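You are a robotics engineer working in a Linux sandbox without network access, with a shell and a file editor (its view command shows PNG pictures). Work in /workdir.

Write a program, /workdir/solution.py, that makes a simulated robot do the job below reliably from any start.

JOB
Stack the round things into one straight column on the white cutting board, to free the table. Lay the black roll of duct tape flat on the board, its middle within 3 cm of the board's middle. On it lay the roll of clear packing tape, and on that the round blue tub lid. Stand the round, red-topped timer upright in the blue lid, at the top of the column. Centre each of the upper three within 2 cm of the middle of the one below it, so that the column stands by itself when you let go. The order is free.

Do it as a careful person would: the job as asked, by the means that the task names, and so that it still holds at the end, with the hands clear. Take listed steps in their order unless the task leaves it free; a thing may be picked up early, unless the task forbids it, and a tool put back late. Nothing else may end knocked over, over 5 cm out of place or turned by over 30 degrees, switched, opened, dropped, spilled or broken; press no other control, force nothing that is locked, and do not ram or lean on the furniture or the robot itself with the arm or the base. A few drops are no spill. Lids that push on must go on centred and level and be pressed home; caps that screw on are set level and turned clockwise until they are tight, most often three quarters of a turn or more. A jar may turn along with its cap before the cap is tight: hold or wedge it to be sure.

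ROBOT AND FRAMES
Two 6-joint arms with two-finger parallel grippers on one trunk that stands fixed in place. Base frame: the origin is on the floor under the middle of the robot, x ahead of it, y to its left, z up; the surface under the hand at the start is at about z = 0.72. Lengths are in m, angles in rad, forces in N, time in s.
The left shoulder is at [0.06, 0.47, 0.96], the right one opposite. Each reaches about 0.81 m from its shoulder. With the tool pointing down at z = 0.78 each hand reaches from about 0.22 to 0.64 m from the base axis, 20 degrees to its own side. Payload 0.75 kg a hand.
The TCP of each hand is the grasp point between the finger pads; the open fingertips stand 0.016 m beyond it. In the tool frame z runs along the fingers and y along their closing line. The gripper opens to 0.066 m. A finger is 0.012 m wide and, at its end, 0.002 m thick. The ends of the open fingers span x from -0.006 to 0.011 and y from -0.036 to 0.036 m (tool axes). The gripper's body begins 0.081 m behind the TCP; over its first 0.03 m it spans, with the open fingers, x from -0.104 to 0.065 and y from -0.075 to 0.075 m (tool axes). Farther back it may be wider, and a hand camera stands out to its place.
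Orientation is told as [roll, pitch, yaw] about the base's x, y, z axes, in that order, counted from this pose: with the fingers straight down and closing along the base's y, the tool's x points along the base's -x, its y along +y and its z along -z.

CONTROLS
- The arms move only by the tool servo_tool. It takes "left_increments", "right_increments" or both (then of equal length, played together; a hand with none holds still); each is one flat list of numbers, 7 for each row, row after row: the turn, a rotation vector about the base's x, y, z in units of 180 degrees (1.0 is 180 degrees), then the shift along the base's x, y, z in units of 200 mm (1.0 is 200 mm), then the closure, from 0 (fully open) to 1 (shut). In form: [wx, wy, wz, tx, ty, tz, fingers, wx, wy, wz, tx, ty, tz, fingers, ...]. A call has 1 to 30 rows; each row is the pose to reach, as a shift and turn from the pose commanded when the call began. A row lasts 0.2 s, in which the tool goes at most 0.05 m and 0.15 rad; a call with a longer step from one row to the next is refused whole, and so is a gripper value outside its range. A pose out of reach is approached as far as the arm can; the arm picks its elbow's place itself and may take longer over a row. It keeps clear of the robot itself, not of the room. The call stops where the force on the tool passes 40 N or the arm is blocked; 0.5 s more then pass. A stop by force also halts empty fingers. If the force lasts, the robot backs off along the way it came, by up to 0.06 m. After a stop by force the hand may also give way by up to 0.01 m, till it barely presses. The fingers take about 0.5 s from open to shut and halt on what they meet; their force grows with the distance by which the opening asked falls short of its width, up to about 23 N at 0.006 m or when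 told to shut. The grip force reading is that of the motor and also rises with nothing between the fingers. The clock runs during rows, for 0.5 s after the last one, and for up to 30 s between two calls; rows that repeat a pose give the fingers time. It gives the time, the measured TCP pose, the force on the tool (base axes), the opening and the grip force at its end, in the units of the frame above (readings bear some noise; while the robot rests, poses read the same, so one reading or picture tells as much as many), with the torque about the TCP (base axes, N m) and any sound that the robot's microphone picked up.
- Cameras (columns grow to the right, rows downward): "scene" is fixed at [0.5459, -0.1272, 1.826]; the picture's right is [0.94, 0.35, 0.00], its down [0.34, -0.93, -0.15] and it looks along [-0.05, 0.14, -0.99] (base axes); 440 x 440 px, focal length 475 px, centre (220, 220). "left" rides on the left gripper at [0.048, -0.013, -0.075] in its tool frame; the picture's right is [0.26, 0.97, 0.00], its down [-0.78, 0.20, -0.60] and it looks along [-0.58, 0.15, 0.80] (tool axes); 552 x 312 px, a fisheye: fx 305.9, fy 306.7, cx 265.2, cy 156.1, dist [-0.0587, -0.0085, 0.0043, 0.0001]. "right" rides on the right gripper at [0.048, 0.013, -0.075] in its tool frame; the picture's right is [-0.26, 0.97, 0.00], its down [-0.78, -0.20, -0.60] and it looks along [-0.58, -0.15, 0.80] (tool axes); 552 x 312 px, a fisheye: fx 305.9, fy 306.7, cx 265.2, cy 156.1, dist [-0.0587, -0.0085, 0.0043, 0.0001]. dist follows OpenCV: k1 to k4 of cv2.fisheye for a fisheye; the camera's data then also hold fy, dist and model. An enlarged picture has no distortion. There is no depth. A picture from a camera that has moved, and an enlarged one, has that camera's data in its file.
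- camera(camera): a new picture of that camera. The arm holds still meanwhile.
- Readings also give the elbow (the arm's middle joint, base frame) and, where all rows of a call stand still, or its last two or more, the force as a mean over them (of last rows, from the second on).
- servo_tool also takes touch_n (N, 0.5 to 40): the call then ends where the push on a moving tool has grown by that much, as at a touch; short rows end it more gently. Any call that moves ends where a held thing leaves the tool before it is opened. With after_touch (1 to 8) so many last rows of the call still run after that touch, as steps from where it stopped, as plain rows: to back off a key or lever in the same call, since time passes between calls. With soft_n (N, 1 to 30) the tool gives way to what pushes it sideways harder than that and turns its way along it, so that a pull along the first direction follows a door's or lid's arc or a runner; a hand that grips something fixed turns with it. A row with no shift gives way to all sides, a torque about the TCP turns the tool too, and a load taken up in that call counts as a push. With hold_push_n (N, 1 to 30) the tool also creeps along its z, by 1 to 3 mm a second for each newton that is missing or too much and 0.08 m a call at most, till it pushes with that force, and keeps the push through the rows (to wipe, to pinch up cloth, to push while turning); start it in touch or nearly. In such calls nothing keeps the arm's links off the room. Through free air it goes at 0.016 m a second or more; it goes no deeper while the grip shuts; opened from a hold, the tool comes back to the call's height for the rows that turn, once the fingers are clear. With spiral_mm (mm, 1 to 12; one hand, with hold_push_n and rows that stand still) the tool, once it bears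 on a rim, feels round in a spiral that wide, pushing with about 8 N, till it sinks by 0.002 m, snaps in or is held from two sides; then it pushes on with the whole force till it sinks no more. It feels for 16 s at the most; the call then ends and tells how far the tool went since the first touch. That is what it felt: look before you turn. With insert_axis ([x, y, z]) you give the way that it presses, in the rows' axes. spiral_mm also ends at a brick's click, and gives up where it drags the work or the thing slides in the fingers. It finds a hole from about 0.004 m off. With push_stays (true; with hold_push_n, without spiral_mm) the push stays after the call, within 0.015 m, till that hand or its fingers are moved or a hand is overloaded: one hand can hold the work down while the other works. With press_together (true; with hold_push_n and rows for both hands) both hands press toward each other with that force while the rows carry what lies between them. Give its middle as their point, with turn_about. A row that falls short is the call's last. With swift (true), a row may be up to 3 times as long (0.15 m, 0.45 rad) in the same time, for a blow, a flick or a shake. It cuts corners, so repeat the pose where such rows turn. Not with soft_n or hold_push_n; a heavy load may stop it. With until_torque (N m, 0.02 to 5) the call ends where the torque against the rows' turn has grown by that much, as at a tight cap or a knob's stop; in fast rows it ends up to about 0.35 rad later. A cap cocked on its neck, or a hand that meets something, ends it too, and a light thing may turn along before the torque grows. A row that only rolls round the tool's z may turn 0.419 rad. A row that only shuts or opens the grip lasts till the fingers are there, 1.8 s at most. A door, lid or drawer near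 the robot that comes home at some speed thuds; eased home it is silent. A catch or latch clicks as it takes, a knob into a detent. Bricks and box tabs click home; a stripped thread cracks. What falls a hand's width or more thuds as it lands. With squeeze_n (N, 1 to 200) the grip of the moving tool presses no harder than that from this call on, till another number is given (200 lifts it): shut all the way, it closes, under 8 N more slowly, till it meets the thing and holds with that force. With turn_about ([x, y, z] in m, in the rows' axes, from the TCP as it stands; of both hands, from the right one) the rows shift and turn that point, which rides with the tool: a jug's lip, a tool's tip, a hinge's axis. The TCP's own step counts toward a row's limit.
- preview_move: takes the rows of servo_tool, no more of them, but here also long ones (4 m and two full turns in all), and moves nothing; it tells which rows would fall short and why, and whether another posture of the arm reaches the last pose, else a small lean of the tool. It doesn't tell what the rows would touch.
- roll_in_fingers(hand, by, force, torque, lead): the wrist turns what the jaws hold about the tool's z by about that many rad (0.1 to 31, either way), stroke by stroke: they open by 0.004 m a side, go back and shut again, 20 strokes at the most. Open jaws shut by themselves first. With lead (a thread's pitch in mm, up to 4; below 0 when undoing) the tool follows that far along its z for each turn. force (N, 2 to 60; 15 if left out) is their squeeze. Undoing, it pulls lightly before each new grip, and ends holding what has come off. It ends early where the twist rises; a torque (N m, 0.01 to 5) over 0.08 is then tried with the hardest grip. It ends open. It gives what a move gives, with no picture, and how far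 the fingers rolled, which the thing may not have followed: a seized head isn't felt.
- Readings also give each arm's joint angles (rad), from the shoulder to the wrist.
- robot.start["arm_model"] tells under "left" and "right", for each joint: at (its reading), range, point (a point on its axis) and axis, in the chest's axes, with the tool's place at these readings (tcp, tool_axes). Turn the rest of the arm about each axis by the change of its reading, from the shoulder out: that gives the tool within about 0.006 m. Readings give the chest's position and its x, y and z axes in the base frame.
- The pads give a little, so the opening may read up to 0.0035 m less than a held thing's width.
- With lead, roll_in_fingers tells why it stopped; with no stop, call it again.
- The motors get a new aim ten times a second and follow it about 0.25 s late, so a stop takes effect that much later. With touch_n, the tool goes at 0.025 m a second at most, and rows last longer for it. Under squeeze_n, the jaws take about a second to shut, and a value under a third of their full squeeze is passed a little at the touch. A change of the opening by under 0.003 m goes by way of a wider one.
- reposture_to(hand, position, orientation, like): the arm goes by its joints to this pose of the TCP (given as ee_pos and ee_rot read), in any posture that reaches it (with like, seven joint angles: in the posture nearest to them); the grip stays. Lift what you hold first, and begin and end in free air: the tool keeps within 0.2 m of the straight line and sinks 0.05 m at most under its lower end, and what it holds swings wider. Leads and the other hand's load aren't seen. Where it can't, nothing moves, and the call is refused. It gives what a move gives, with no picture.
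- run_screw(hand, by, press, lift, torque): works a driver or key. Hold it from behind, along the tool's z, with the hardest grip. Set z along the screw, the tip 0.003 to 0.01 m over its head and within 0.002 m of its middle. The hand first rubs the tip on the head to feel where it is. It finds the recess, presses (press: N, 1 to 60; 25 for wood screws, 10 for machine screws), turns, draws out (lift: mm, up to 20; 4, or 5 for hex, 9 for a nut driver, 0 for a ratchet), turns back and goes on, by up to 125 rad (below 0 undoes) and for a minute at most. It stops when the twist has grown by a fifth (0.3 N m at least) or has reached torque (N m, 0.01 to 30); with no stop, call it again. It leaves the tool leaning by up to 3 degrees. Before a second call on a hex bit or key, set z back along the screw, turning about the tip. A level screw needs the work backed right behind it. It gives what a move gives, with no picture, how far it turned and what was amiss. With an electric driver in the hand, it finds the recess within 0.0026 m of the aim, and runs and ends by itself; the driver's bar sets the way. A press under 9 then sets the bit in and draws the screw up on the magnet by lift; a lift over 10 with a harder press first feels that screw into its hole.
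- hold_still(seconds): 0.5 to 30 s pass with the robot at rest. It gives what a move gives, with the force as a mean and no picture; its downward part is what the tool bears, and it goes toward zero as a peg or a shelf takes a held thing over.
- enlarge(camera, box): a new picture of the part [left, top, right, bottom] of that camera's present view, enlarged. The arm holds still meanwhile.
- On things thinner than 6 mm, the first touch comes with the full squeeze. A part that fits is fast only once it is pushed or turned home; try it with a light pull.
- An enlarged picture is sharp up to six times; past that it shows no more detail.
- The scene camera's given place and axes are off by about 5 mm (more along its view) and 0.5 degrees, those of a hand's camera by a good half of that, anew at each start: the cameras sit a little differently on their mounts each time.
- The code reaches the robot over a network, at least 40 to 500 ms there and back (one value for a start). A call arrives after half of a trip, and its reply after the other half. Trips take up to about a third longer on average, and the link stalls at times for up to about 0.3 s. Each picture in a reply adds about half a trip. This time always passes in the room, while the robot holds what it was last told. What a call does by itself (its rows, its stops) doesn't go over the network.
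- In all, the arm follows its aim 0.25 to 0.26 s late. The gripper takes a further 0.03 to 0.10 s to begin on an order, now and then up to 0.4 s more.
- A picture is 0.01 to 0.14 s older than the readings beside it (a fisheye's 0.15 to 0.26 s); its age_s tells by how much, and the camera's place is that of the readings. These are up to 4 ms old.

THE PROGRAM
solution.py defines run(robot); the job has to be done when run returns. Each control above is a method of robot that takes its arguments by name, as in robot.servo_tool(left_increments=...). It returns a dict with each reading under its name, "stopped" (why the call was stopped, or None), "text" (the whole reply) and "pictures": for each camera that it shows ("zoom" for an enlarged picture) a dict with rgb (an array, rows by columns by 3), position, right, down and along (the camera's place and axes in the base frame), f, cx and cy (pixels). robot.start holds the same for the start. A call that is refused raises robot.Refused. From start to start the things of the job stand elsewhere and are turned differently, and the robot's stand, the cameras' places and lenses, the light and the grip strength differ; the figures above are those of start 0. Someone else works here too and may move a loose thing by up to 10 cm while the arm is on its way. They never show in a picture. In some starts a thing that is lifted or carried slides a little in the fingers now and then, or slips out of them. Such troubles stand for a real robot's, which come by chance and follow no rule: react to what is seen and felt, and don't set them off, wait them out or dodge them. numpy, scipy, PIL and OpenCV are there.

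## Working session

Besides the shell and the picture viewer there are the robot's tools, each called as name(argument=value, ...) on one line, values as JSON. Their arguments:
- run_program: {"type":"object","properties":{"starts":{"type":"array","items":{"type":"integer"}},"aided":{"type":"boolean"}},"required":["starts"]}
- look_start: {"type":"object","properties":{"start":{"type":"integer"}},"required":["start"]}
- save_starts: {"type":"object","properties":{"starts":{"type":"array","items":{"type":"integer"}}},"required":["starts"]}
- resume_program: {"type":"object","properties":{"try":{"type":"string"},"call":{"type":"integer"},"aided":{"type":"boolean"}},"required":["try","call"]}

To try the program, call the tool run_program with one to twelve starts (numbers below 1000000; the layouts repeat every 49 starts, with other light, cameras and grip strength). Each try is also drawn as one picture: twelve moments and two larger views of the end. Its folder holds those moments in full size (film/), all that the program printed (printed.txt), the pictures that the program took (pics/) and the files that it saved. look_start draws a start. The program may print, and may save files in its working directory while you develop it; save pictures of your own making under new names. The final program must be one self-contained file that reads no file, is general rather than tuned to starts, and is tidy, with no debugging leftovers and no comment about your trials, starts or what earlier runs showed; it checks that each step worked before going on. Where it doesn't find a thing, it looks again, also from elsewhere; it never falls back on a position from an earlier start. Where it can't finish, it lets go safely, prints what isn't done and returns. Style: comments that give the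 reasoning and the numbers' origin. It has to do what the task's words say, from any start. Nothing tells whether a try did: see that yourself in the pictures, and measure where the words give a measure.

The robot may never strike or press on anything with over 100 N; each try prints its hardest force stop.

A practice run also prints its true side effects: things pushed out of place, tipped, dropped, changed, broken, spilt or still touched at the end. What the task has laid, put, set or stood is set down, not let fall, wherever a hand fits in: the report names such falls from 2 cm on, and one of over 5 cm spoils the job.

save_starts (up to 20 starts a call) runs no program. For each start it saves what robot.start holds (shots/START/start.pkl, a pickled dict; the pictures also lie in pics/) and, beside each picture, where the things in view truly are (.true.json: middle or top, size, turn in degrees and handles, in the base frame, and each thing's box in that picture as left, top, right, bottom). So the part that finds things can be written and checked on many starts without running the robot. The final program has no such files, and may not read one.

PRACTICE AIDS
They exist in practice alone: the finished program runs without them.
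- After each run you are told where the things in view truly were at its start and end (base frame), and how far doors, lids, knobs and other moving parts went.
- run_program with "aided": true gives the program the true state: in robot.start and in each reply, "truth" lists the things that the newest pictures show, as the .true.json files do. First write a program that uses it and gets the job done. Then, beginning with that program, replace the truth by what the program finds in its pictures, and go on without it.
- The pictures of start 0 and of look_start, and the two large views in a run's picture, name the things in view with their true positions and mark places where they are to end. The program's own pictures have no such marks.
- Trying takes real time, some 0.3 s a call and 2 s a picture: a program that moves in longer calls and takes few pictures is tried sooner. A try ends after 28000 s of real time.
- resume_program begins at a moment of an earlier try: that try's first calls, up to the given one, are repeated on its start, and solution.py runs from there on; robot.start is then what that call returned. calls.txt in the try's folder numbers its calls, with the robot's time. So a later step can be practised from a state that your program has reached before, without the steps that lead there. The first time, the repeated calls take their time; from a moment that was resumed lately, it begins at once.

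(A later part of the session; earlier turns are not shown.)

run_program(starts=[15,16,17,18,19,20,21,23,24,25,26,27], aided=true)

```text
start 15: the program ran to its end; ended at 362 s after 226 calls; force stops 0; side effects: none; picture: runs/012_start15/film.png
truly, at the start (base frame, m): duct tape middle [0.6, 0.22, 0.744], turned 75.0 degrees; cutting board top [0.466, -0.177, 0.731], turned 91.0 degrees; packing tape roll middle [0.33, 0.287, 0.744], turned 178.0 degrees; tub lid middle [0.615, -0.429, 0.729], turned 28.0 degrees; kitchen timer middle [0.384, -0.408, 0.737], turned 104.0 degrees; cutting board middle [0.466, -0.177, 0.726], turned 91.0 degrees; loose tape end middle [0.387, 0.244, 0.744], turned to 0.0 degrees (shut -12.0, open 100.0); steel ruler middle [0.456, 0.039, 0.721], turned -179.0 degrees; timer dial middle [0.384, -0.408, 0.768], turned to 0.0 degrees (shut 0.0, open 355.0); pencil middle [0.43, -0.515, 0.724], turned 7.0 degrees
truly, at the end (base frame, m): duct tape middle [0.464, -0.183, 0.755], turned 0.0 degrees; packing tape roll middle [0.47, -0.178, 0.803], turned 43.0 degrees; tub lid middle [0.47, -0.179, 0.836], turned 31.0 degrees; kitchen timer middle [0.474, -0.175, 0.849], turned 130.0 degrees; tape machine lever middle [0.418, -0.745, 0.833], turned to -0.0 degrees (shut 0.0, open 65.0); tape machine cover middle [0.363, -0.655, 0.799], turned to -0.0 degrees (shut 0.0, open 105.0); glue gun switch middle [0.412, -0.878, 0.83], slid to 0.0 (shut 0.0, open 0.007); tape machine middle [0.408, -0.655, 0.76], turned -90.0 degrees; glue stick in the gun middle [0.383, -0.927, 0.825], slid to 0.0 (shut 0.0, open 0.055); hot glue gun middle [0.428, -0.85, 0.774], turned 60.0 degrees; glue gun trigger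 middle [0.422, -0.86, 0.763], turned to -0.0 degrees (shut 0.0, open 20.0); pencil middle [0.43, -0.515, 0.724], turned 7.0 degrees; marker pen middle [0.615, -0.731, 0.729], turned -55.0 degrees; cardboard strip middle [0.575, -0.535, 0.722], turned 3.0 degrees; cardboard patch middle [0.6, -0.812, 0.722], turned -5.0 degrees; five-cornered cardboard offcut middle [0.505, -0.966, 0.722], turned -78.0 degrees
truly, parts that move: loose tape end turns from -12 (shut) to 100 (open) degrees: 0 at the start, -0.5 to 2.5 on the way, 2.4 at the end; timer dial turns from 0 (shut) to 355 (open) degrees: 0 at the start, 0 to 0 on the way, 0 at the end; tape machine cover turns from 0 (shut) to 105 (open) degrees: -0 at the start, -0 to -0 on the way, -0 at the end; tape machine lever turns from 0 (shut) to 65 (open) degrees: -0 at the start, -0 to -0 on the way, -0 at the end; glue gun trigger turns from 0 (shut) to 20 (open) degrees: -0 at the start, -0 to -0 on the way, -0 at the end; end of the front tape strip turns from 0 (shut) to 150 (open) degrees: -0.1 at the start, -0.1 to -0.1 on the way, -0.1 at the end; end of the middle tape strip turns from 0 (shut) to 150 (open) degrees: -24 at the start, -24 to -24 on the way, -24 at the end; bend of the front tape strip turns from 0 (shut) to 100 (open) degrees: -0.2 at the start, -0.2 to -0.2 on the way, -0.2 at the end
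The column stands.

start 16: the program ran to its end; ended at 344 s after 225 calls; force stops 0; side effects: none; picture: runs/012_start16/film.png
truly, at the start (base frame, m): duct tape middle [0.473, 0.248, 0.744], turned -80.0 degrees; cutting board top [0.449, -0.142, 0.731], turned 95.0 degrees; packing tape roll middle [0.338, 0.2, 0.744], turned -94.0 degrees; tub lid middle [0.648, -0.4, 0.729], turned -175.0 degrees; kitchen timer middle [0.418, -0.375, 0.737], turned -95.0 degrees; cutting board middle [0.449, -0.142, 0.726], turned 95.0 degrees; loose tape end middle [0.383, 0.255, 0.744], turned to 0.0 degrees (shut -12.0, open 100.0); timer dial middle [0.418, -0.375, 0.768], turned to 0.0 degrees (shut 0.0, open 355.0); steel ruler middle [0.456, 0.058, 0.721], turned -180.0 degrees; pencil middle [0.43, -0.465, 0.724], turned 7.0 degrees; cardboard strip middle [0.575, -0.485, 0.722], turned 3.0 degrees; tape machine cover middle [0.363, -0.605, 0.799], turned to -0.0 degrees (shut 0.0, open 105.0)
truly, at the end (base frame, m): duct tape middle [0.445, -0.144, 0.755], turned -126.0 degrees; packing tape roll middle [0.447, -0.148, 0.803], turned -69.0 degrees; tub lid middle [0.452, -0.143, 0.836], turned -148.0 degrees; kitchen timer middle [0.453, -0.146, 0.849], turned -73.0 degrees; tape machine lever middle [0.418, -0.695, 0.833], turned to -0.0 degrees (shut 0.0, open 65.0); tape machine cover middle [0.363, -0.605, 0.799], turned to -0.0 degrees (shut 0.0, open 105.0); glue gun switch middle [0.411, -0.828, 0.83], slid to 0.0 (shut 0.0, open 0.007); glue stick in the gun middle [0.383, -0.877, 0.825], slid to 0.0 (shut 0.0, open 0.055); hot glue gun middle [0.428, -0.8, 0.774], turned 60.0 degrees; tape machine middle [0.408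, -0.605, 0.76], turned -90.0 degrees; glue gun trigger middle [0.422, -0.81, 0.763], turned to -0.0 degrees (shut 0.0, open 20.0); pencil middle [0.43, -0.465, 0.724], turned 7.0 degrees; hot glue gun plug middle [0.41, -1.078, 0.86], turned 180.0 degrees; hot glue gun cord middle [0.407, -1.0, 0.744]; five-cornered cardboard offcut middle [0.505, -0.916, 0.722], turned -78.0 degrees; marker pen middle [0.615, -0.681, 0.729], turned -55.0 degrees
truly, parts that move: loose tape end turns from -12 (shut) to 100 (open) degrees: 0 at the start, -0.2 to 0.2 on the way, 0.2 at the end; timer dial turns from 0 (shut) to 355 (open) degrees: 0 at the start, 0 to 0 on the way, 0 at the end; tape machine cover turns from 0 (shut) to 105 (open) degrees: -0 at the start, -0 to -0 on the way, -0 at the end; tape machine lever turns from 0 (shut) to 65 (open) degrees: -0 at the start, -0 to -0 on the way, -0 at the end; glue gun switch slides from 0 (shut) to 7 (open) mm: 0 at the start, 0 to 0 on the way, 0 at the end; glue stick in the gun slides from 0 (shut) to 55 (open) mm: 0 at the start, 0 to 0 on the way, 0 at the end; glue gun trigger turns from 0 (shut) to 20 (open) degrees: -0 at the start, -0 to -0 on the way, -0 at the end; end of the front tape strip turns from 0 (shut) to 150 (open) degrees: -0.1 at the start, -0.1 to -0.1 on the way, -0.1 at the end
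Looking again after this: the right hand's camera does not show the duct tape where it was.
The column stands.

start 17: the program ran to its end; ended at 264 s after 148 calls; force stops 0; side effects: none; picture: runs/012_start17/film.png
truly, at the start (base frame, m): duct tape middle [0.686, 0.32, 0.744], turned 38.0 degrees; cutting board top [0.479, -0.046, 0.731], turned -88.0 degrees; packing tape roll middle [0.379, 0.343, 0.744], turned -97.0 degrees; tub lid middle [0.626, -0.287, 0.729], turned -83.0 degrees; kitchen timer middle [0.458, -0.283, 0.737], turned 165.0 degrees; loose tape end middle [0.427, 0.396, 0.744], turned to 0.0 degrees (shut -12.0, open 100.0); steel ruler middle [0.456, 0.161, 0.721], turned -179.0 degrees; cutting board middle [0.479, -0.046, 0.726], turned -88.0 degrees; timer dial middle [0.458, -0.283, 0.768], turned to 0.0 degrees (shut 0.0, open 355.0)
truly, at the end (base frame, m): duct tape middle [0.48, -0.049, 0.755], turned 32.0 degrees; cutting board top [0.479, -0.046, 0.731], turned -87.0 degrees; packing tape roll middle [0.478, -0.055, 0.803], turned 145.0 degrees; tub lid middle [0.472, -0.062, 0.836], turned -63.0 degrees; kitchen timer middle [0.478, -0.054, 0.849], turned -177.0 degrees; glue stick in the gun middle [0.383, -0.777, 0.825], slid to 0.0 (shut 0.0, open 0.055); tape machine lever middle [0.418, -0.595, 0.833], turned to -0.0 degrees (shut 0.0, open 65.0); hot glue gun middle [0.428, -0.7, 0.774], turned 60.0 degrees; tape machine cover middle [0.363, -0.505, 0.799], turned to -0.0 degrees (shut 0.0, open 105.0); hot glue gun plug middle [0.41, -0.978, 0.86], turned -180.0 degrees; tape machine middle [0.408, -0.505, 0.76], turned -90.0 degrees; hot glue gun cord middle [0.407, -0.9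, 0.744]; five-cornered cardboard offcut middle [0.505, -0.816, 0.722], turned -78.0 degrees; cardboard patch middle [0.6, -0.662, 0.722], turned -5.0 degrees; scoreboard middle [0.605, -0.775, 0.723], turned -90.0 degrees
truly, parts that move: loose tape end turns from -12 (shut) to 100 (open) degrees: 0 at the start, -0.2 to 0.2 on the way, -0.2 at the end; timer dial turns from 0 (shut) to 355 (open) degrees: 0 at the start, 0 to 0 on the way, 0 at the end; glue stick in the gun slides from 0 (shut) to 55 (open) mm: 0 at the start, 0 to 0 on the way, 0 at the end; glue gun switch slides from 0 (shut) to 7 (open) mm: 0 at the start, 0 to 0 on the way, 0 at the end; tape machine lever turns from 0 (shut) to 65 (open) degrees: -0 at the start, -0 to -0 on the way, -0 at the end; glue gun trigger turns from 0 (shut) to 20 (open) degrees: -0 at the start, -0 to -0 on the way, -0 at the end; tape machine cover turns from 0 (shut) to 105 (open) degrees: -0 at the start, -0 to -0 on the way, -0 at the end; bend of the front tape strip turns from 0 (shut) to 100 (open) degrees: -0.2 at the start, -0.2 to -0.2 on the way, -0.2 at the end
The column stands.

start 18: the program ran to its end; ended at 333 s after 238 calls; force stops 0; side effects: none; picture: runs/012_start18/film.png
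truly, at the start (base frame, m): duct tape middle [0.616, 0.245, 0.744], turned 81.0 degrees; cutting board top [0.545, -0.149, 0.731], turned -97.0 degrees; packing tape roll middle [0.358, 0.144, 0.744], turned 161.0 degrees; tub lid middle [0.604, -0.444, 0.729], turned 14.0 degrees; kitchen timer middle [0.377, -0.474, 0.737], turned 115.0 degrees; loose tape end middle [0.4, 0.086, 0.744], turned to 0.0 degrees (shut -12.0, open 100.0); steel ruler middle [0.408, 0.058, 0.721], turned -180.0 degrees; cutting board middle [0.545, -0.149, 0.726], turned -97.0 degrees; timer dial middle [0.377, -0.474, 0.768], turned to 0.0 degrees (shut 0.0, open 355.0); tape strip middle [0.494, 0.323, 0.72], turned -110.0 degrees; end of the front tape strip middle [0.504, 0.351, 0.72], turned to -0.1 degrees (shut 0.0, open 150.0); three-cornered cardboard offcut middle [0.745, 0.17, 0.722], turned -82.0 degrees; pencil middle [0.33, -0.565, 0.724], turned 7.0 degrees
truly, at the end (base frame, m): duct tape middle [0.539, -0.152, 0.755], turned 17.0 degrees; packing tape roll middle [0.547, -0.148, 0.803], turned 71.0 degrees; tub lid middle [0.546, -0.149, 0.836], turned 33.0 degrees; kitchen timer middle [0.547, -0.149, 0.849], turned 162.0 degrees; tape machine lever middle [0.318, -0.795, 0.833], turned to -0.0 degrees (shut 0.0, open 65.0); tape machine cover middle [0.263, -0.705, 0.799], turned to -0.0 degrees (shut 0.0, open 105.0); tape machine middle [0.308, -0.705, 0.76], turned -90.0 degrees; glue gun switch middle [0.312, -0.928, 0.83], slid to 0.0 (shut 0.0, open 0.007); pencil middle [0.33, -0.565, 0.724], turned 7.0 degrees; hot glue gun middle [0.328, -0.9, 0.774], turned 60.0 degrees; glue gun trigger middle [0.322, -0.91, 0.763], turned to -0.0 degrees (shut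 0.0, open 20.0); glue stick in the gun middle [0.283, -0.977, 0.825], slid to 0.0 (shut 0.0, open 0.055); cardboard strip middle [0.475, -0.585, 0.722], turned 3.0 degrees; marker pen middle [0.515, -0.781, 0.729], turned -55.0 degrees; cardboard patch middle [0.5, -0.862, 0.722], turned -5.0 degrees; guest score wheel middle [0.515, -0.937, 0.732], turned to 0.0 degrees (shut 0.0, open 300.0)
truly, parts that move: loose tape end turns from -12 (shut) to 100 (open) degrees: 0 at the start, -2.2 to 0 on the way, -1.3 at the end; timer dial turns from 0 (shut) to 355 (open) degrees: 0 at the start, 0 to 0 on the way, 0 at the end; end of the front tape strip turns from 0 (shut) to 150 (open) degrees: -0.1 at the start, -0.1 to -0.1 on the way, -0.1 at the end; tape machine lever turns from 0 (shut) to 65 (open) degrees: -0 at the start, -0 to -0 on the way, -0 at the end; tape machine cover turns from 0 (shut) to 105 (open) degrees: -0 at the start, -0 to -0 on the way, -0 at the end; glue gun trigger turns from 0 (shut) to 20 (open) degrees: -0 at the start, -0 to -0 on the way, -0 at the end; guest score wheel turns from 0 (shut) to 300 (open) degrees: 0 at the start, 0 to 0 on the way, 0 at the end; end of the middle tape strip turns from 0 (shut) to 150 (open) degrees: -24 at the start, -24 to -24 on the way, -24 at the end
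Looking again after this: the left hand's camera does not show the duct tape where it was.
The column stands.

start 19: the program ran to its end; ended at 221 s after 142 calls; force stops 0; side effects: none; picture: runs/012_start19/film.png
truly, at the start (base frame, m): duct tape middle [0.688, 0.339, 0.744], turned -2.0 degrees; cutting board top [0.479, -0.008, 0.731], turned -88.0 degrees; packing tape roll middle [0.392, 0.391, 0.744], turned 19.0 degrees; tub lid middle [0.703, -0.301, 0.729], turned -150.0 degrees; kitchen timer middle [0.427, -0.341, 0.737], turned -99.0 degrees; cutting board middle [0.479, -0.008, 0.726], turned -88.0 degrees; timer dial middle [0.427, -0.341, 0.768], turned to 0.0 degrees (shut 0.0, open 355.0); loose tape end middle [0.324, 0.412, 0.744], turned to 0.0 degrees (shut -12.0, open 100.0); steel ruler middle [0.456, 0.199, 0.721], turned -179.0 degrees
truly, at the end (base frame, m): duct tape middle [0.46, -0.01, 0.755], turned -35.0 degrees; cutting board top [0.479, -0.008, 0.731], turned -87.0 degrees; packing tape roll middle [0.469, -0.014, 0.803], turned -90.0 degrees; tub lid middle [0.476, -0.009, 0.836], turned -108.0 degrees; kitchen timer middle [0.477, -0.011, 0.849], turned -26.0 degrees; tape machine lever middle [0.418, -0.695, 0.833], turned to -0.0 degrees (shut 0.0, open 65.0); tape machine cover middle [0.363, -0.605, 0.799], turned to -0.0 degrees (shut 0.0, open 105.0); glue gun switch middle [0.412, -0.828, 0.83], slid to 0.0 (shut 0.0, open 0.007); glue stick in the gun middle [0.383, -0.877, 0.825], slid to 0.0 (shut 0.0, open 0.055); hot glue gun middle [0.428, -0.8, 0.774], turned 60.0 degrees; tape machine middle [0.408, -0.605, 0.76], turned -90.0 degrees; glue gun trigger middle [0.422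, -0.81, 0.763], turned to -0.0 degrees (shut 0.0, open 20.0); pencil middle [0.43, -0.465, 0.724], turned 7.0 degrees; hot glue gun plug middle [0.41, -1.078, 0.86], turned -180.0 degrees; hot glue gun cord middle [0.407, -1.0, 0.744]; five-cornered cardboard offcut middle [0.505, -0.916, 0.722], turned -78.0 degrees
truly, parts that move: timer dial turns from 0 (shut) to 355 (open) degrees: 0 at the start, 0 to 0.2 on the way, 0.2 at the end; loose tape end turns from -12 (shut) to 100 (open) degrees: 0 at the start, 0 to 0.9 on the way, 0.7 at the end; tape machine lever turns from 0 (shut) to 65 (open) degrees: -0 at the start, -0 to -0 on the way, -0 at the end; tape machine cover turns from 0 (shut) to 105 (open) degrees: -0 at the start, -0 to -0 on the way, -0 at the end; glue gun switch slides from 0 (shut) to 7 (open) mm: 0 at the start, 0 to 0 on the way, 0 at the end; glue stick in the gun slides from 0 (shut) to 55 (open) mm: 0 at the start, 0 to 0 on the way, 0 at the end; glue gun trigger turns from 0 (shut) to 20 (open) degrees: -0 at the start, -0 to -0 on the way, -0 at the end; end of the front tape strip turns from 0 (shut) to 150 (open) degrees: -0.1 at the start, -0.1 to -0.1 on the way, -0.1 at the end
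The column stands.

start 20: the program ran to its end; ended at 304 s after 180 calls; force stops 0; side effects: none; picture: runs/012_start20/film.png
truly, at the start (base frame, m): duct tape middle [0.629, 0.339, 0.744], turned 3.0 degrees; cutting board top [0.463, 0.001, 0.731], turned -94.0 degrees; packing tape roll middle [0.415, 0.384, 0.744], turned 5.0 degrees; tub lid middle [0.642, -0.271, 0.729], turned 80.0 degrees; kitchen timer middle [0.459, -0.36, 0.737], turned -32.0 degrees; cutting board middle [0.463, 0.001, 0.726], turned -94.0 degrees; steel ruler middle [0.456, 0.195, 0.721], turned -179.0 degrees; loose tape end middle [0.353, 0.42, 0.744], turned to 0.0 degrees (shut -12.0, open 100.0); timer dial middle [0.459, -0.36, 0.768], turned to 0.0 degrees (shut 0.0, open 355.0)
truly, at the end (base frame, m): duct tape middle [0.454, 0.002, 0.755], turned -34.0 degrees; packing tape roll middle [0.459, 0.002, 0.803], turned -72.0 degrees; tub lid middle [0.46, 0.002, 0.836], turned 133.0 degrees; kitchen timer middle [0.46, 0.003, 0.849], turned -34.0 degrees; tape machine lever middle [0.418, -0.695, 0.833], turned to -0.0 degrees (shut 0.0, open 65.0); tape machine cover middle [0.363, -0.605, 0.799], turned to -0.0 degrees (shut 0.0, open 105.0); glue gun switch middle [0.412, -0.828, 0.83], slid to 0.0 (shut 0.0, open 0.007); glue stick in the gun middle [0.383, -0.877, 0.825], slid to 0.0 (shut 0.0, open 0.055); hot glue gun middle [0.428, -0.8, 0.774], turned 60.0 degrees; tape machine middle [0.408, -0.605, 0.76], turned -90.0 degrees; glue gun trigger middle [0.422, -0.81, 0.763], turned to -0.0 degrees (shut 0.0, open 20.0); pencil middle [0.43, -0.465, 0.724], turned 7.0 degrees; hot glue gun plug middle [0.41, -1.078, 0.86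], turned -180.0 degrees; hot glue gun cord middle [0.407, -1.0, 0.744]; five-cornered cardboard offcut middle [0.505, -0.916, 0.722], turned -78.0 degrees; cardboard patch middle [0.6, -0.762, 0.722], turned -5.0 degrees
truly, parts that move: loose tape end turns from -12 (shut) to 100 (open) degrees: 0 at the start, -0.5 to 0 on the way, -0.5 at the end; timer dial turns from 0 (shut) to 355 (open) degrees: 0 at the start, 0 to 0 on the way, 0 at the end; tape machine lever turns from 0 (shut) to 65 (open) degrees: -0 at the start, -0 to -0 on the way, -0 at the end; tape machine cover turns from 0 (shut) to 105 (open) degrees: -0 at the start, -0 to -0 on the way, -0 at the end; glue gun switch slides from 0 (shut) to 7 (open) mm: 0 at the start, 0 to 0 on the way, 0 at the end; glue stick in the gun slides from 0 (shut) to 55 (open) mm: 0 at the start, 0 to 0 on the way, 0 at the end; glue gun trigger turns from 0 (shut) to 20 (open) degrees: -0 at the start, -0 to -0 on the way, -0 at the end; bend of the front tape strip turns from 0 (shut) to 100 (open) degrees: -0.2 at the start, -0.2 to -0.2 on the way, -0.2 at the end
Looking again after this: the left hand's camera does not show the duct tape where it was.
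Looking again after this: stopped in row 1 (right hand): the held thing left the tool; the commanded pose is now the measured one.
The column stands.

start 21: the program ran to its end; ended at 298 s after 182 calls; force stops 0; side effects: none; picture: runs/012_start21/film.png
truly, at the start (base frame, m): duct tape middle [0.592, 0.327, 0.744], turned 166.0 degrees; cutting board top [0.448, -0.039, 0.731], turned 93.0 degrees; packing tape roll middle [0.391, 0.342, 0.744], turned -139.0 degrees; tub lid middle [0.673, -0.339, 0.729], turned -45.0 degrees; kitchen timer middle [0.496, -0.351, 0.737], turned 25.0 degrees; cutting board middle [0.448, -0.039, 0.726], turned 93.0 degrees; loose tape end middle [0.462, 0.349, 0.744], turned to 0.0 degrees (shut -12.0, open 100.0); steel ruler middle [0.456, 0.201, 0.721], turned -179.0 degrees; timer dial middle [0.496, -0.351, 0.768], turned to 0.0 degrees (shut 0.0, open 355.0)
truly, at the end (base frame, m): duct tape middle [0.438, -0.042, 0.755], turned 103.0 degrees; packing tape roll middle [0.447, -0.047, 0.803], turned -114.0 degrees; tub lid middle [0.447, -0.038, 0.836], turned -22.0 degrees; kitchen timer middle [0.446, -0.042, 0.849], turned 62.0 degrees; tape machine lever middle [0.418, -0.695, 0.833], turned to -0.0 degrees (shut 0.0, open 65.0); tape machine cover middle [0.363, -0.605, 0.799], turned to -0.0 degrees (shut 0.0, open 105.0); glue gun switch middle [0.412, -0.828, 0.83], slid to 0.0 (shut 0.0, open 0.007); glue stick in the gun middle [0.383, -0.877, 0.825], slid to 0.0 (shut 0.0, open 0.055); hot glue gun middle [0.428, -0.8, 0.774], turned 60.0 degrees; tape machine middle [0.408, -0.605, 0.76], turned -90.0 degrees; glue gun trigger middle [0.422, -0.81, 0.763], turned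 to -0.0 degrees (shut 0.0, open 20.0); pencil middle [0.43, -0.465, 0.724], turned 7.0 degrees; hot glue gun plug middle [0.41, -1.078, 0.86], turned -180.0 degrees; hot glue gun cord middle [0.407, -1.0, 0.744]; five-cornered cardboard offcut middle [0.505, -0.916, 0.722], turned -78.0 degrees; cardboard patch middle [0.6, -0.762, 0.722], turned -5.0 degrees
truly, parts that move: loose tape end turns from -12 (shut) to 100 (open) degrees: 0 at the start, 0 to 1.4 on the way, 1.3 at the end; timer dial turns from 0 (shut) to 355 (open) degrees: 0 at the start, 0 to 0.4 on the way, 0.4 at the end; tape machine lever turns from 0 (shut) to 65 (open) degrees: -0 at the start, -0 to -0 on the way, -0 at the end; tape machine cover turns from 0 (shut) to 105 (open) degrees: -0 at the start, -0 to -0 on the way, -0 at the end; glue gun switch slides from 0 (shut) to 7 (open) mm: 0 at the start, 0 to 0 on the way, 0 at the end; glue gun trigger turns from 0 (shut) to 20 (open) degrees: -0 at the start, -0 to -0 on the way, -0 at the end; bend of the front tape strip turns from 0 (shut) to 100 (open) degrees: -0.2 at the start, -0.2 to -0.2 on the way, -0.2 at the end; end of the front tape strip turns from 0 (shut) to 150 (open) degrees: -0.1 at the start, -0.1 to -0.1 on the way, -0.1 at the end
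Looking again after this: the left hand's camera does not show the packing tape where it was.
Looking again after this: stopped in row 7 (right hand): the held thing left the tool; the commanded pose is now the measured one.
The column stands.

start 23: the program ran to its end; ended at 368 s after 205 calls; force stops 0; side effects: none; picture: runs/012_start23/film.png
truly, at the start (base frame, m): duct tape middle [0.703, 0.256, 0.744], turned -23.0 degrees; cutting board top [0.479, -0.049, 0.731], turned -88.0 degrees; packing tape roll middle [0.368, 0.319, 0.744], turned 81.0 degrees; tub lid middle [0.603, -0.314, 0.729], turned -139.0 degrees; kitchen timer middle [0.418, -0.356, 0.737], turned -14.0 degrees; loose tape end middle [0.319, 0.268, 0.744], turned to 0.0 degrees (shut -12.0, open 100.0); steel ruler middle [0.456, 0.158, 0.721], turned -180.0 degrees; cutting board middle [0.479, -0.049, 0.726], turned -88.0 degrees; timer dial middle [0.418, -0.356, 0.768], turned to 0.0 degrees (shut 0.0, open 355.0)
truly, at the end (base frame, m): duct tape middle [0.472, -0.045, 0.755], turned -61.0 degrees; cutting board top [0.479, -0.049, 0.731], turned -88.0 degrees; packing tape roll middle [0.471, -0.045, 0.803], turned -157.0 degrees; tub lid middle [0.477, -0.044, 0.836], turned -141.0 degrees; kitchen timer middle [0.472, -0.046, 0.849], turned -4.0 degrees; tape machine lever middle [0.418, -0.745, 0.833], turned to -0.0 degrees (shut 0.0, open 65.0); tape machine cover middle [0.363, -0.655, 0.799], turned to -0.0 degrees (shut 0.0, open 105.0); glue gun switch middle [0.411, -0.878, 0.83], slid to 0.0 (shut 0.0, open 0.007); tape machine middle [0.408, -0.655, 0.76], turned -90.0 degrees; glue stick in the gun middle [0.383, -0.927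, 0.825], slid to 0.0 (shut 0.0, open 0.055); hot glue gun middle [0.428, -0.85, 0.774], turned 60.0 degrees; glue gun trigger middle [0.422, -0.86, 0.763], turned to -0.0 degrees (shut 0.0, open 20.0); pencil middle [0.43, -0.515, 0.724], turned 7.0 degrees; marker pen middle [0.615, -0.731, 0.729], turned -55.0 degrees
truly, parts that move: loose tape end turns from -12 (shut) to 100 (open) degrees: 0 at the start, -8.7 to 0 on the way, -8.4 at the end; timer dial turns from 0 (shut) to 355 (open) degrees: 0 at the start, 0 to 0 on the way, 0 at the end; tape machine cover turns from 0 (shut) to 105 (open) degrees: -0 at the start, -0 to -0 on the way, -0 at the end; tape machine lever turns from 0 (shut) to 65 (open) degrees: -0 at the start, -0 to -0 on the way, -0 at the end; glue gun switch slides from 0 (shut) to 7 (open) mm: 0 at the start, 0 to 0 on the way, 0 at the end; glue stick in the gun slides from 0 (shut) to 55 (open) mm: 0 at the start, 0 to 0 on the way, 0 at the end; glue gun trigger turns from 0 (shut) to 20 (open) degrees: -0 at the start, -0 to -0 on the way, -0 at the end; end of the front tape strip turns from 0 (shut) to 150 (open) degrees: -0.1 at the start, -0.1 to -0.1 on the way, -0.1 at the end
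Looking again after this: stopped in row 10 (left hand): the held thing left the tool; the commanded pose is now the measured one.
Looking again after this: stopped in row 5 (left hand): the held thing left the tool; the commanded pose is now the measured one.
The column stands.

start 24: the program ran to its end; ended at 256 s after 176 calls; force stops 0; side effects: none; picture: runs/012_start24/film.png
truly, at the start (base frame, m): duct tape middle [0.678, 0.237, 0.744], turned 107.0 degrees; cutting board top [0.464, -0.069, 0.731], turned -90.0 degrees; packing tape roll middle [0.397, 0.353, 0.744], turned 160.0 degrees; tub lid middle [0.666, -0.296, 0.729], turned -2.0 degrees; kitchen timer middle [0.408, -0.341, 0.737], turned 165.0 degrees; loose tape end middle [0.438, 0.295, 0.744], turned to 0.0 degrees (shut -12.0, open 100.0); steel ruler middle [0.456, 0.133, 0.721], turned -179.0 degrees; cutting board middle [0.464, -0.069, 0.726], turned -90.0 degrees; timer dial middle [0.408, -0.341, 0.768], turned to 0.0 degrees (shut 0.0, open 355.0); tape strip middle [0.594, 0.473, 0.72], turned -110.0 degrees; pencil middle [0.43, -0.415, 0.724], turned 7.0 degrees
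truly, at the end (base frame, m): duct tape middle [0.463, -0.072, 0.755], turned 95.0 degrees; cutting board top [0.464, -0.069, 0.731], turned -90.0 degrees; packing tape roll middle [0.463, -0.072, 0.803], turned -150.0 degrees; tub lid middle [0.465, -0.069, 0.836], turned 41.0 degrees; kitchen timer middle [0.465, -0.068, 0.849], turned -172.0 degrees; tape machine lever middle [0.418, -0.645, 0.833], turned to -0.0 degrees (shut 0.0, open 65.0); glue gun switch middle [0.412, -0.778, 0.83], slid to 0.0 (shut 0.0, open 0.007); glue stick in the gun middle [0.383, -0.827, 0.825], slid to 0.0 (shut 0.0, open 0.055); tape machine cover middle [0.363, -0.555, 0.799], turned to -0.0 degrees (shut 0.0, open 105.0); hot glue gun middle [0.428, -0.75, 0.774], turned 60.0 degrees; glue gun trigger middle [0.422, -0.76, 0.763], turned to -0.0 degrees (shut 0.0, open 20.0); tape machine middle [0.408, -0.555, 0.76], turned -90.0 degrees; hot glue gun plug middle [0.41, -1.028, 0.86], turned -180.0 degrees; hot glue gun cord middle [0.407, -0.95, 0.744]; five-cornered cardboard offcut middle [0.505, -0.866, 0.722], turned -78.0 degrees; pencil middle [0.43, -0.415, 0.724], turned 7.0 degrees
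truly, parts that move: loose tape end turns from -12 (shut) to 100 (open) degrees: 0 at the start, -1.3 to 0 on the way, -1.3 at the end; timer dial turns from 0 (shut) to 355 (open) degrees: 0 at the start, 0 to 0 on the way, 0 at the end; glue gun switch slides from 0 (shut) to 7 (open) mm: 0 at the start, 0 to 0 on the way, 0 at the end; tape machine lever turns from 0 (shut) to 65 (open) degrees: -0 at the start, -0 to -0 on the way, -0 at the end; glue stick in the gun slides from 0 (shut) to 55 (open) mm: 0 at the start, 0 to 0 on the way, 0 at the end; tape machine cover turns from 0 (shut) to 105 (open) degrees: -0 at the start, -0 to -0 on the way, -0 at the end; glue gun trigger turns from 0 (shut) to 20 (open) degrees: -0 at the start, -0 to -0 on the way, -0 at the end; end of the front tape strip turns from 0 (shut) to 150 (open) degrees: -0.1 at the start, -0.1 to -0.1 on the way, -0.1 at the end
Looking again after this: the right hand's camera does not show the timer where it was.
The column stands.

start 25: the program ran to its end; ended at 426 s after 228 calls; force stops 0; side effects: none; picture: runs/012_start25/film.png
truly, at the start (base frame, m): duct tape middle [0.6, 0.246, 0.744], turned 63.0 degrees; cutting board top [0.479, -0.132, 0.731], turned -88.0 degrees; packing tape roll middle [0.344, 0.235, 0.744], turned -61.0 degrees; tub lid middle [0.539, -0.424, 0.729], turned -2.0 degrees; kitchen timer middle [0.349, -0.398, 0.737], turned -10.0 degrees; cutting board middle [0.479, -0.132, 0.726], turned -88.0 degrees; timer dial middle [0.349, -0.398, 0.768], turned to 0.0 degrees (shut 0.0, open 355.0); loose tape end middle [0.351, 0.306, 0.744], turned to -0.0 degrees (shut -12.0, open 100.0); steel ruler middle [0.456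, 0.075, 0.721], turned -180.0 degrees; pencil middle [0.43, -0.515, 0.724], turned 7.0 degrees
truly, at the end (base frame, m): duct tape middle [0.476, -0.135, 0.755], turned 19.0 degrees; packing tape roll middle [0.481, -0.13, 0.803], turned -90.0 degrees; tub lid middle [0.488, -0.128, 0.836], turned 45.0 degrees; kitchen timer middle [0.483, -0.13, 0.849], turned 15.0 degrees; tape machine cover middle [0.363, -0.655, 0.799], turned to -0.0 degrees (shut 0.0, open 105.0); tape machine lever middle [0.418, -0.745, 0.833], turned to -0.0 degrees (shut 0.0, open 65.0); glue gun switch middle [0.411, -0.878, 0.83], slid to 0.0 (shut 0.0, open 0.007); tape machine middle [0.408, -0.655, 0.76], turned -90.0 degrees; glue stick in the gun middle [0.383, -0.927, 0.825], slid to 0.0 (shut 0.0, open 0.055); hot glue gun middle [0.428, -0.85, 0.774], turned 60.0 degrees; glue gun trigger middle [0.422, -0.86, 0.763], turned to -0.0 degrees (shut 0.0, open 20.0); pencil middle [0.43, -0.515, 0.724], turned 7.0 degrees; marker pen middle [0.615, -0.731, 0.729], turned -55.0 degrees; cardboard strip middle [0.575, -0.535, 0.722], turned 3.0 degrees; cardboard patch middle [0.6, -0.812, 0.722], turned -5.0 degrees
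truly, parts that move: timer dial turns from 0 (shut) to 355 (open) degrees: 0 at the start, 0 to 0 on the way, 0 at the end; loose tape end turns from -12 (shut) to 100 (open) degrees: -0 at the start, -0 to 0.5 on the way, 0.5 at the end; tape machine cover turns from 0 (shut) to 105 (open) degrees: -0 at the start, -0 to -0 on the way, -0 at the end; tape machine lever turns from 0 (shut) to 65 (open) degrees: -0 at the start, -0 to -0 on the way, -0 at the end; glue gun switch slides from 0 (shut) to 7 (open) mm: 0 at the start, 0 to 0 on the way, 0 at the end; glue stick in the gun slides from 0 (shut) to 55 (open) mm: 0 at the start, 0 to 0 on the way, 0 at the end; glue gun trigger turns from 0 (shut) to 20 (open) degrees: -0 at the start, -0 to -0 on the way, -0 at the end; end of the front tape strip turns from 0 (shut) to 150 (open) degrees: -0.1 at the start, -0.1 to -0.1 on the way, -0.1 at the end
The column stands.

start 26: the program ran to its end; ended at 269 s after 159 calls; force stops 0; side effects: none; picture: runs/012_start26/film.png
truly, at the start (base frame, m): duct tape middle [0.67, 0.31, 0.744], turned 58.0 degrees; cutting board top [0.479, -0.015, 0.731], turned -88.0 degrees; packing tape roll middle [0.341, 0.353, 0.744], turned -159.0 degrees; tub lid middle [0.545, -0.271, 0.729], turned 90.0 degrees; kitchen timer middle [0.414, -0.388, 0.737], turned -134.0 degrees; loose tape end middle [0.41, 0.336, 0.744], turned to 0.0 degrees (shut -12.0, open 100.0); steel ruler middle [0.456, 0.192, 0.721], turned -180.0 degrees; cutting board middle [0.479, -0.015, 0.726], turned -88.0 degrees; timer dial middle [0.414, -0.388, 0.768], turned to 0.0 degrees (shut 0.0, open 355.0)
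truly, at the end (base frame, m): duct tape middle [0.474, -0.015, 0.755], turned 46.0 degrees; cutting board top [0.479, -0.015, 0.731], turned -88.0 degrees; packing tape roll middle [0.478, -0.021, 0.803], turned 90.0 degrees; tub lid middle [0.486, -0.02, 0.836], turned 90.0 degrees; kitchen timer middle [0.484, -0.02, 0.849], turned -159.0 degrees; tape machine lever middle [0.418, -0.695, 0.833], turned to -0.0 degrees (shut 0.0, open 65.0); tape machine cover middle [0.363, -0.605, 0.799], turned to -0.0 degrees (shut 0.0, open 105.0); glue gun switch middle [0.411, -0.828, 0.83], slid to 0.0 (shut 0.0, open 0.007); glue stick in the gun middle [0.383, -0.877, 0.825], slid to 0.0 (shut 0.0, open 0.055); hot glue gun middle [0.428, -0.8, 0.774], turned 60.0 degrees; tape machine middle [0.408, -0.605, 0.76], turned -90.0 degrees; glue gun trigger middle [0.422, -0.81, 0.763], turned to -0.0 degrees (shut 0.0, open 20.0); pencil middle [0.43, -0.465, 0.724], turned 7.0 degrees; hot glue gun cord middle [0.407, -1.0, 0.744]; hot glue gun plug middle [0.41, -1.078, 0.86], turned 180.0 degrees; five-cornered cardboard offcut middle [0.505, -0.916, 0.722], turned -78.0 degrees
truly, parts that move: loose tape end turns from -12 (shut) to 100 (open) degrees: 0 at the start, 0 to 0 on the way, 0 at the end; timer dial turns from 0 (shut) to 355 (open) degrees: 0 at the start, 0 to 0 on the way, 0 at the end; tape machine lever turns from 0 (shut) to 65 (open) degrees: -0 at the start, -0 to -0 on the way, -0 at the end; tape machine cover turns from 0 (shut) to 105 (open) degrees: -0 at the start, -0 to -0 on the way, -0 at the end; glue gun switch slides from 0 (shut) to 7 (open) mm: 0 at the start, 0 to 0 on the way, 0 at the end; glue stick in the gun slides from 0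 (shut) to 55 (open) mm: 0 at the start, 0 to 0 on the way, 0 at the end; glue gun trigger turns from 0 (shut) to 20 (open) degrees: -0 at the start, -0 to -0 on the way, -0 at the end; bend of the front tape strip turns from 0 (shut) to 100 (open) degrees: -0.2 at the start, -0.2 to -0.2 on the way, -0.2 at the end
The column stands.

start 27: the program ran to its end; ended at 402 s after 254 calls; force stops 0; side effects: none; picture: runs/012_start27/film.png
truly, at the start (base frame, m): duct tape middle [0.714, 0.294, 0.744], turned 29.0 degrees; cutting board top [0.479, -0.107, 0.731], turned -88.0 degrees; packing tape roll middle [0.457, 0.328, 0.744], turned -56.0 degrees; tub lid middle [0.487, -0.367, 0.729], turned -160.0 degrees; kitchen timer middle [0.359, -0.364, 0.737], turned -35.0 degrees; loose tape end middle [0.459, 0.399, 0.744], turned to 0.0 degrees (shut -12.0, open 100.0); tape strip middle [0.594, 0.422, 0.72], turned -110.0 degrees; cutting board middle [0.479, -0.107, 0.726], turned -88.0 degrees; steel ruler middle [0.456, 0.1, 0.721], turned -180.0 degrees; timer dial middle [0.359, -0.364, 0.768], turned to 0.0 degrees (shut 0.0, open 355.0)
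truly, at the end (base frame, m): duct tape middle [0.473, -0.109, 0.755], turned -53.0 degrees; packing tape roll middle [0.479, -0.106, 0.803], turned -88.0 degrees; tub lid middle [0.477, -0.109, 0.836], turned -175.0 degrees; kitchen timer middle [0.484, -0.105, 0.849], turned -18.0 degrees; tape machine lever middle [0.418, -0.695, 0.833], turned to -0.0 degrees (shut 0.0, open 65.0); tape machine cover middle [0.363, -0.605, 0.799], turned to -0.0 degrees (shut 0.0, open 105.0); glue gun switch middle [0.411, -0.828, 0.83], slid to 0.0 (shut 0.0, open 0.007); glue stick in the gun middle [0.383, -0.877, 0.825], slid to 0.0 (shut 0.0, open 0.055); hot glue gun middle [0.428, -0.8, 0.774], turned 60.0 degrees; tape machine middle [0.408, -0.605, 0.76], turned -90.0 degrees; glue gun trigger middle [0.422, -0.81, 0.763], turned to -0.0 degrees (shut 0.0, open 20.0); pencil middle [0.43, -0.465, 0.724], turned 7.0 degrees; hot glue gun plug middle [0.41, -1.078, 0.86], turned 180.0 degrees; hot glue gun cord middle [0.407, -1.0, 0.744]; five-cornered cardboard offcut middle [0.505, -0.916, 0.722], turned -78.0 degrees; marker pen middle [0.615, -0.681, 0.729], turned -55.0 degrees
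truly, parts that move: loose tape end turns from -12 (shut) to 100 (open) degrees: 0 at the start, 0 to 0.2 on the way, -0 at the end; timer dial turns from 0 (shut) to 355 (open) degrees: 0 at the start, 0 to 0 on the way, 0 at the end; tape machine lever turns from 0 (shut) to 65 (open) degrees: -0 at the start, -0 to -0 on the way, -0 at the end; tape machine cover turns from 0 (shut) to 105 (open) degrees: -0 at the start, -0 to -0 on the way, -0 at the end; glue gun switch slides from 0 (shut) to 7 (open) mm: 0 at the start, 0 to 0 on the way, 0 at the end; glue stick in the gun slides from 0 (shut) to 55 (open) mm: 0 at the start, 0 to 0 on the way, 0 at the end; glue gun trigger turns from 0 (shut) to 20 (open) degrees: -0 at the start, -0 to -0 on the way, -0 at the end; end of the front tape strip turns from 0 (shut) to 150 (open) degrees: -0.1 at the start, -0.1 to -0.1 on the way, -0.1 at the end
Looking again after this: the right hand's camera does not show the duct tape where it was.
Looking again after this: stopped in row 1 (right hand): the held thing left the tool; the commanded pose is now the measured one.
The column stands.
```

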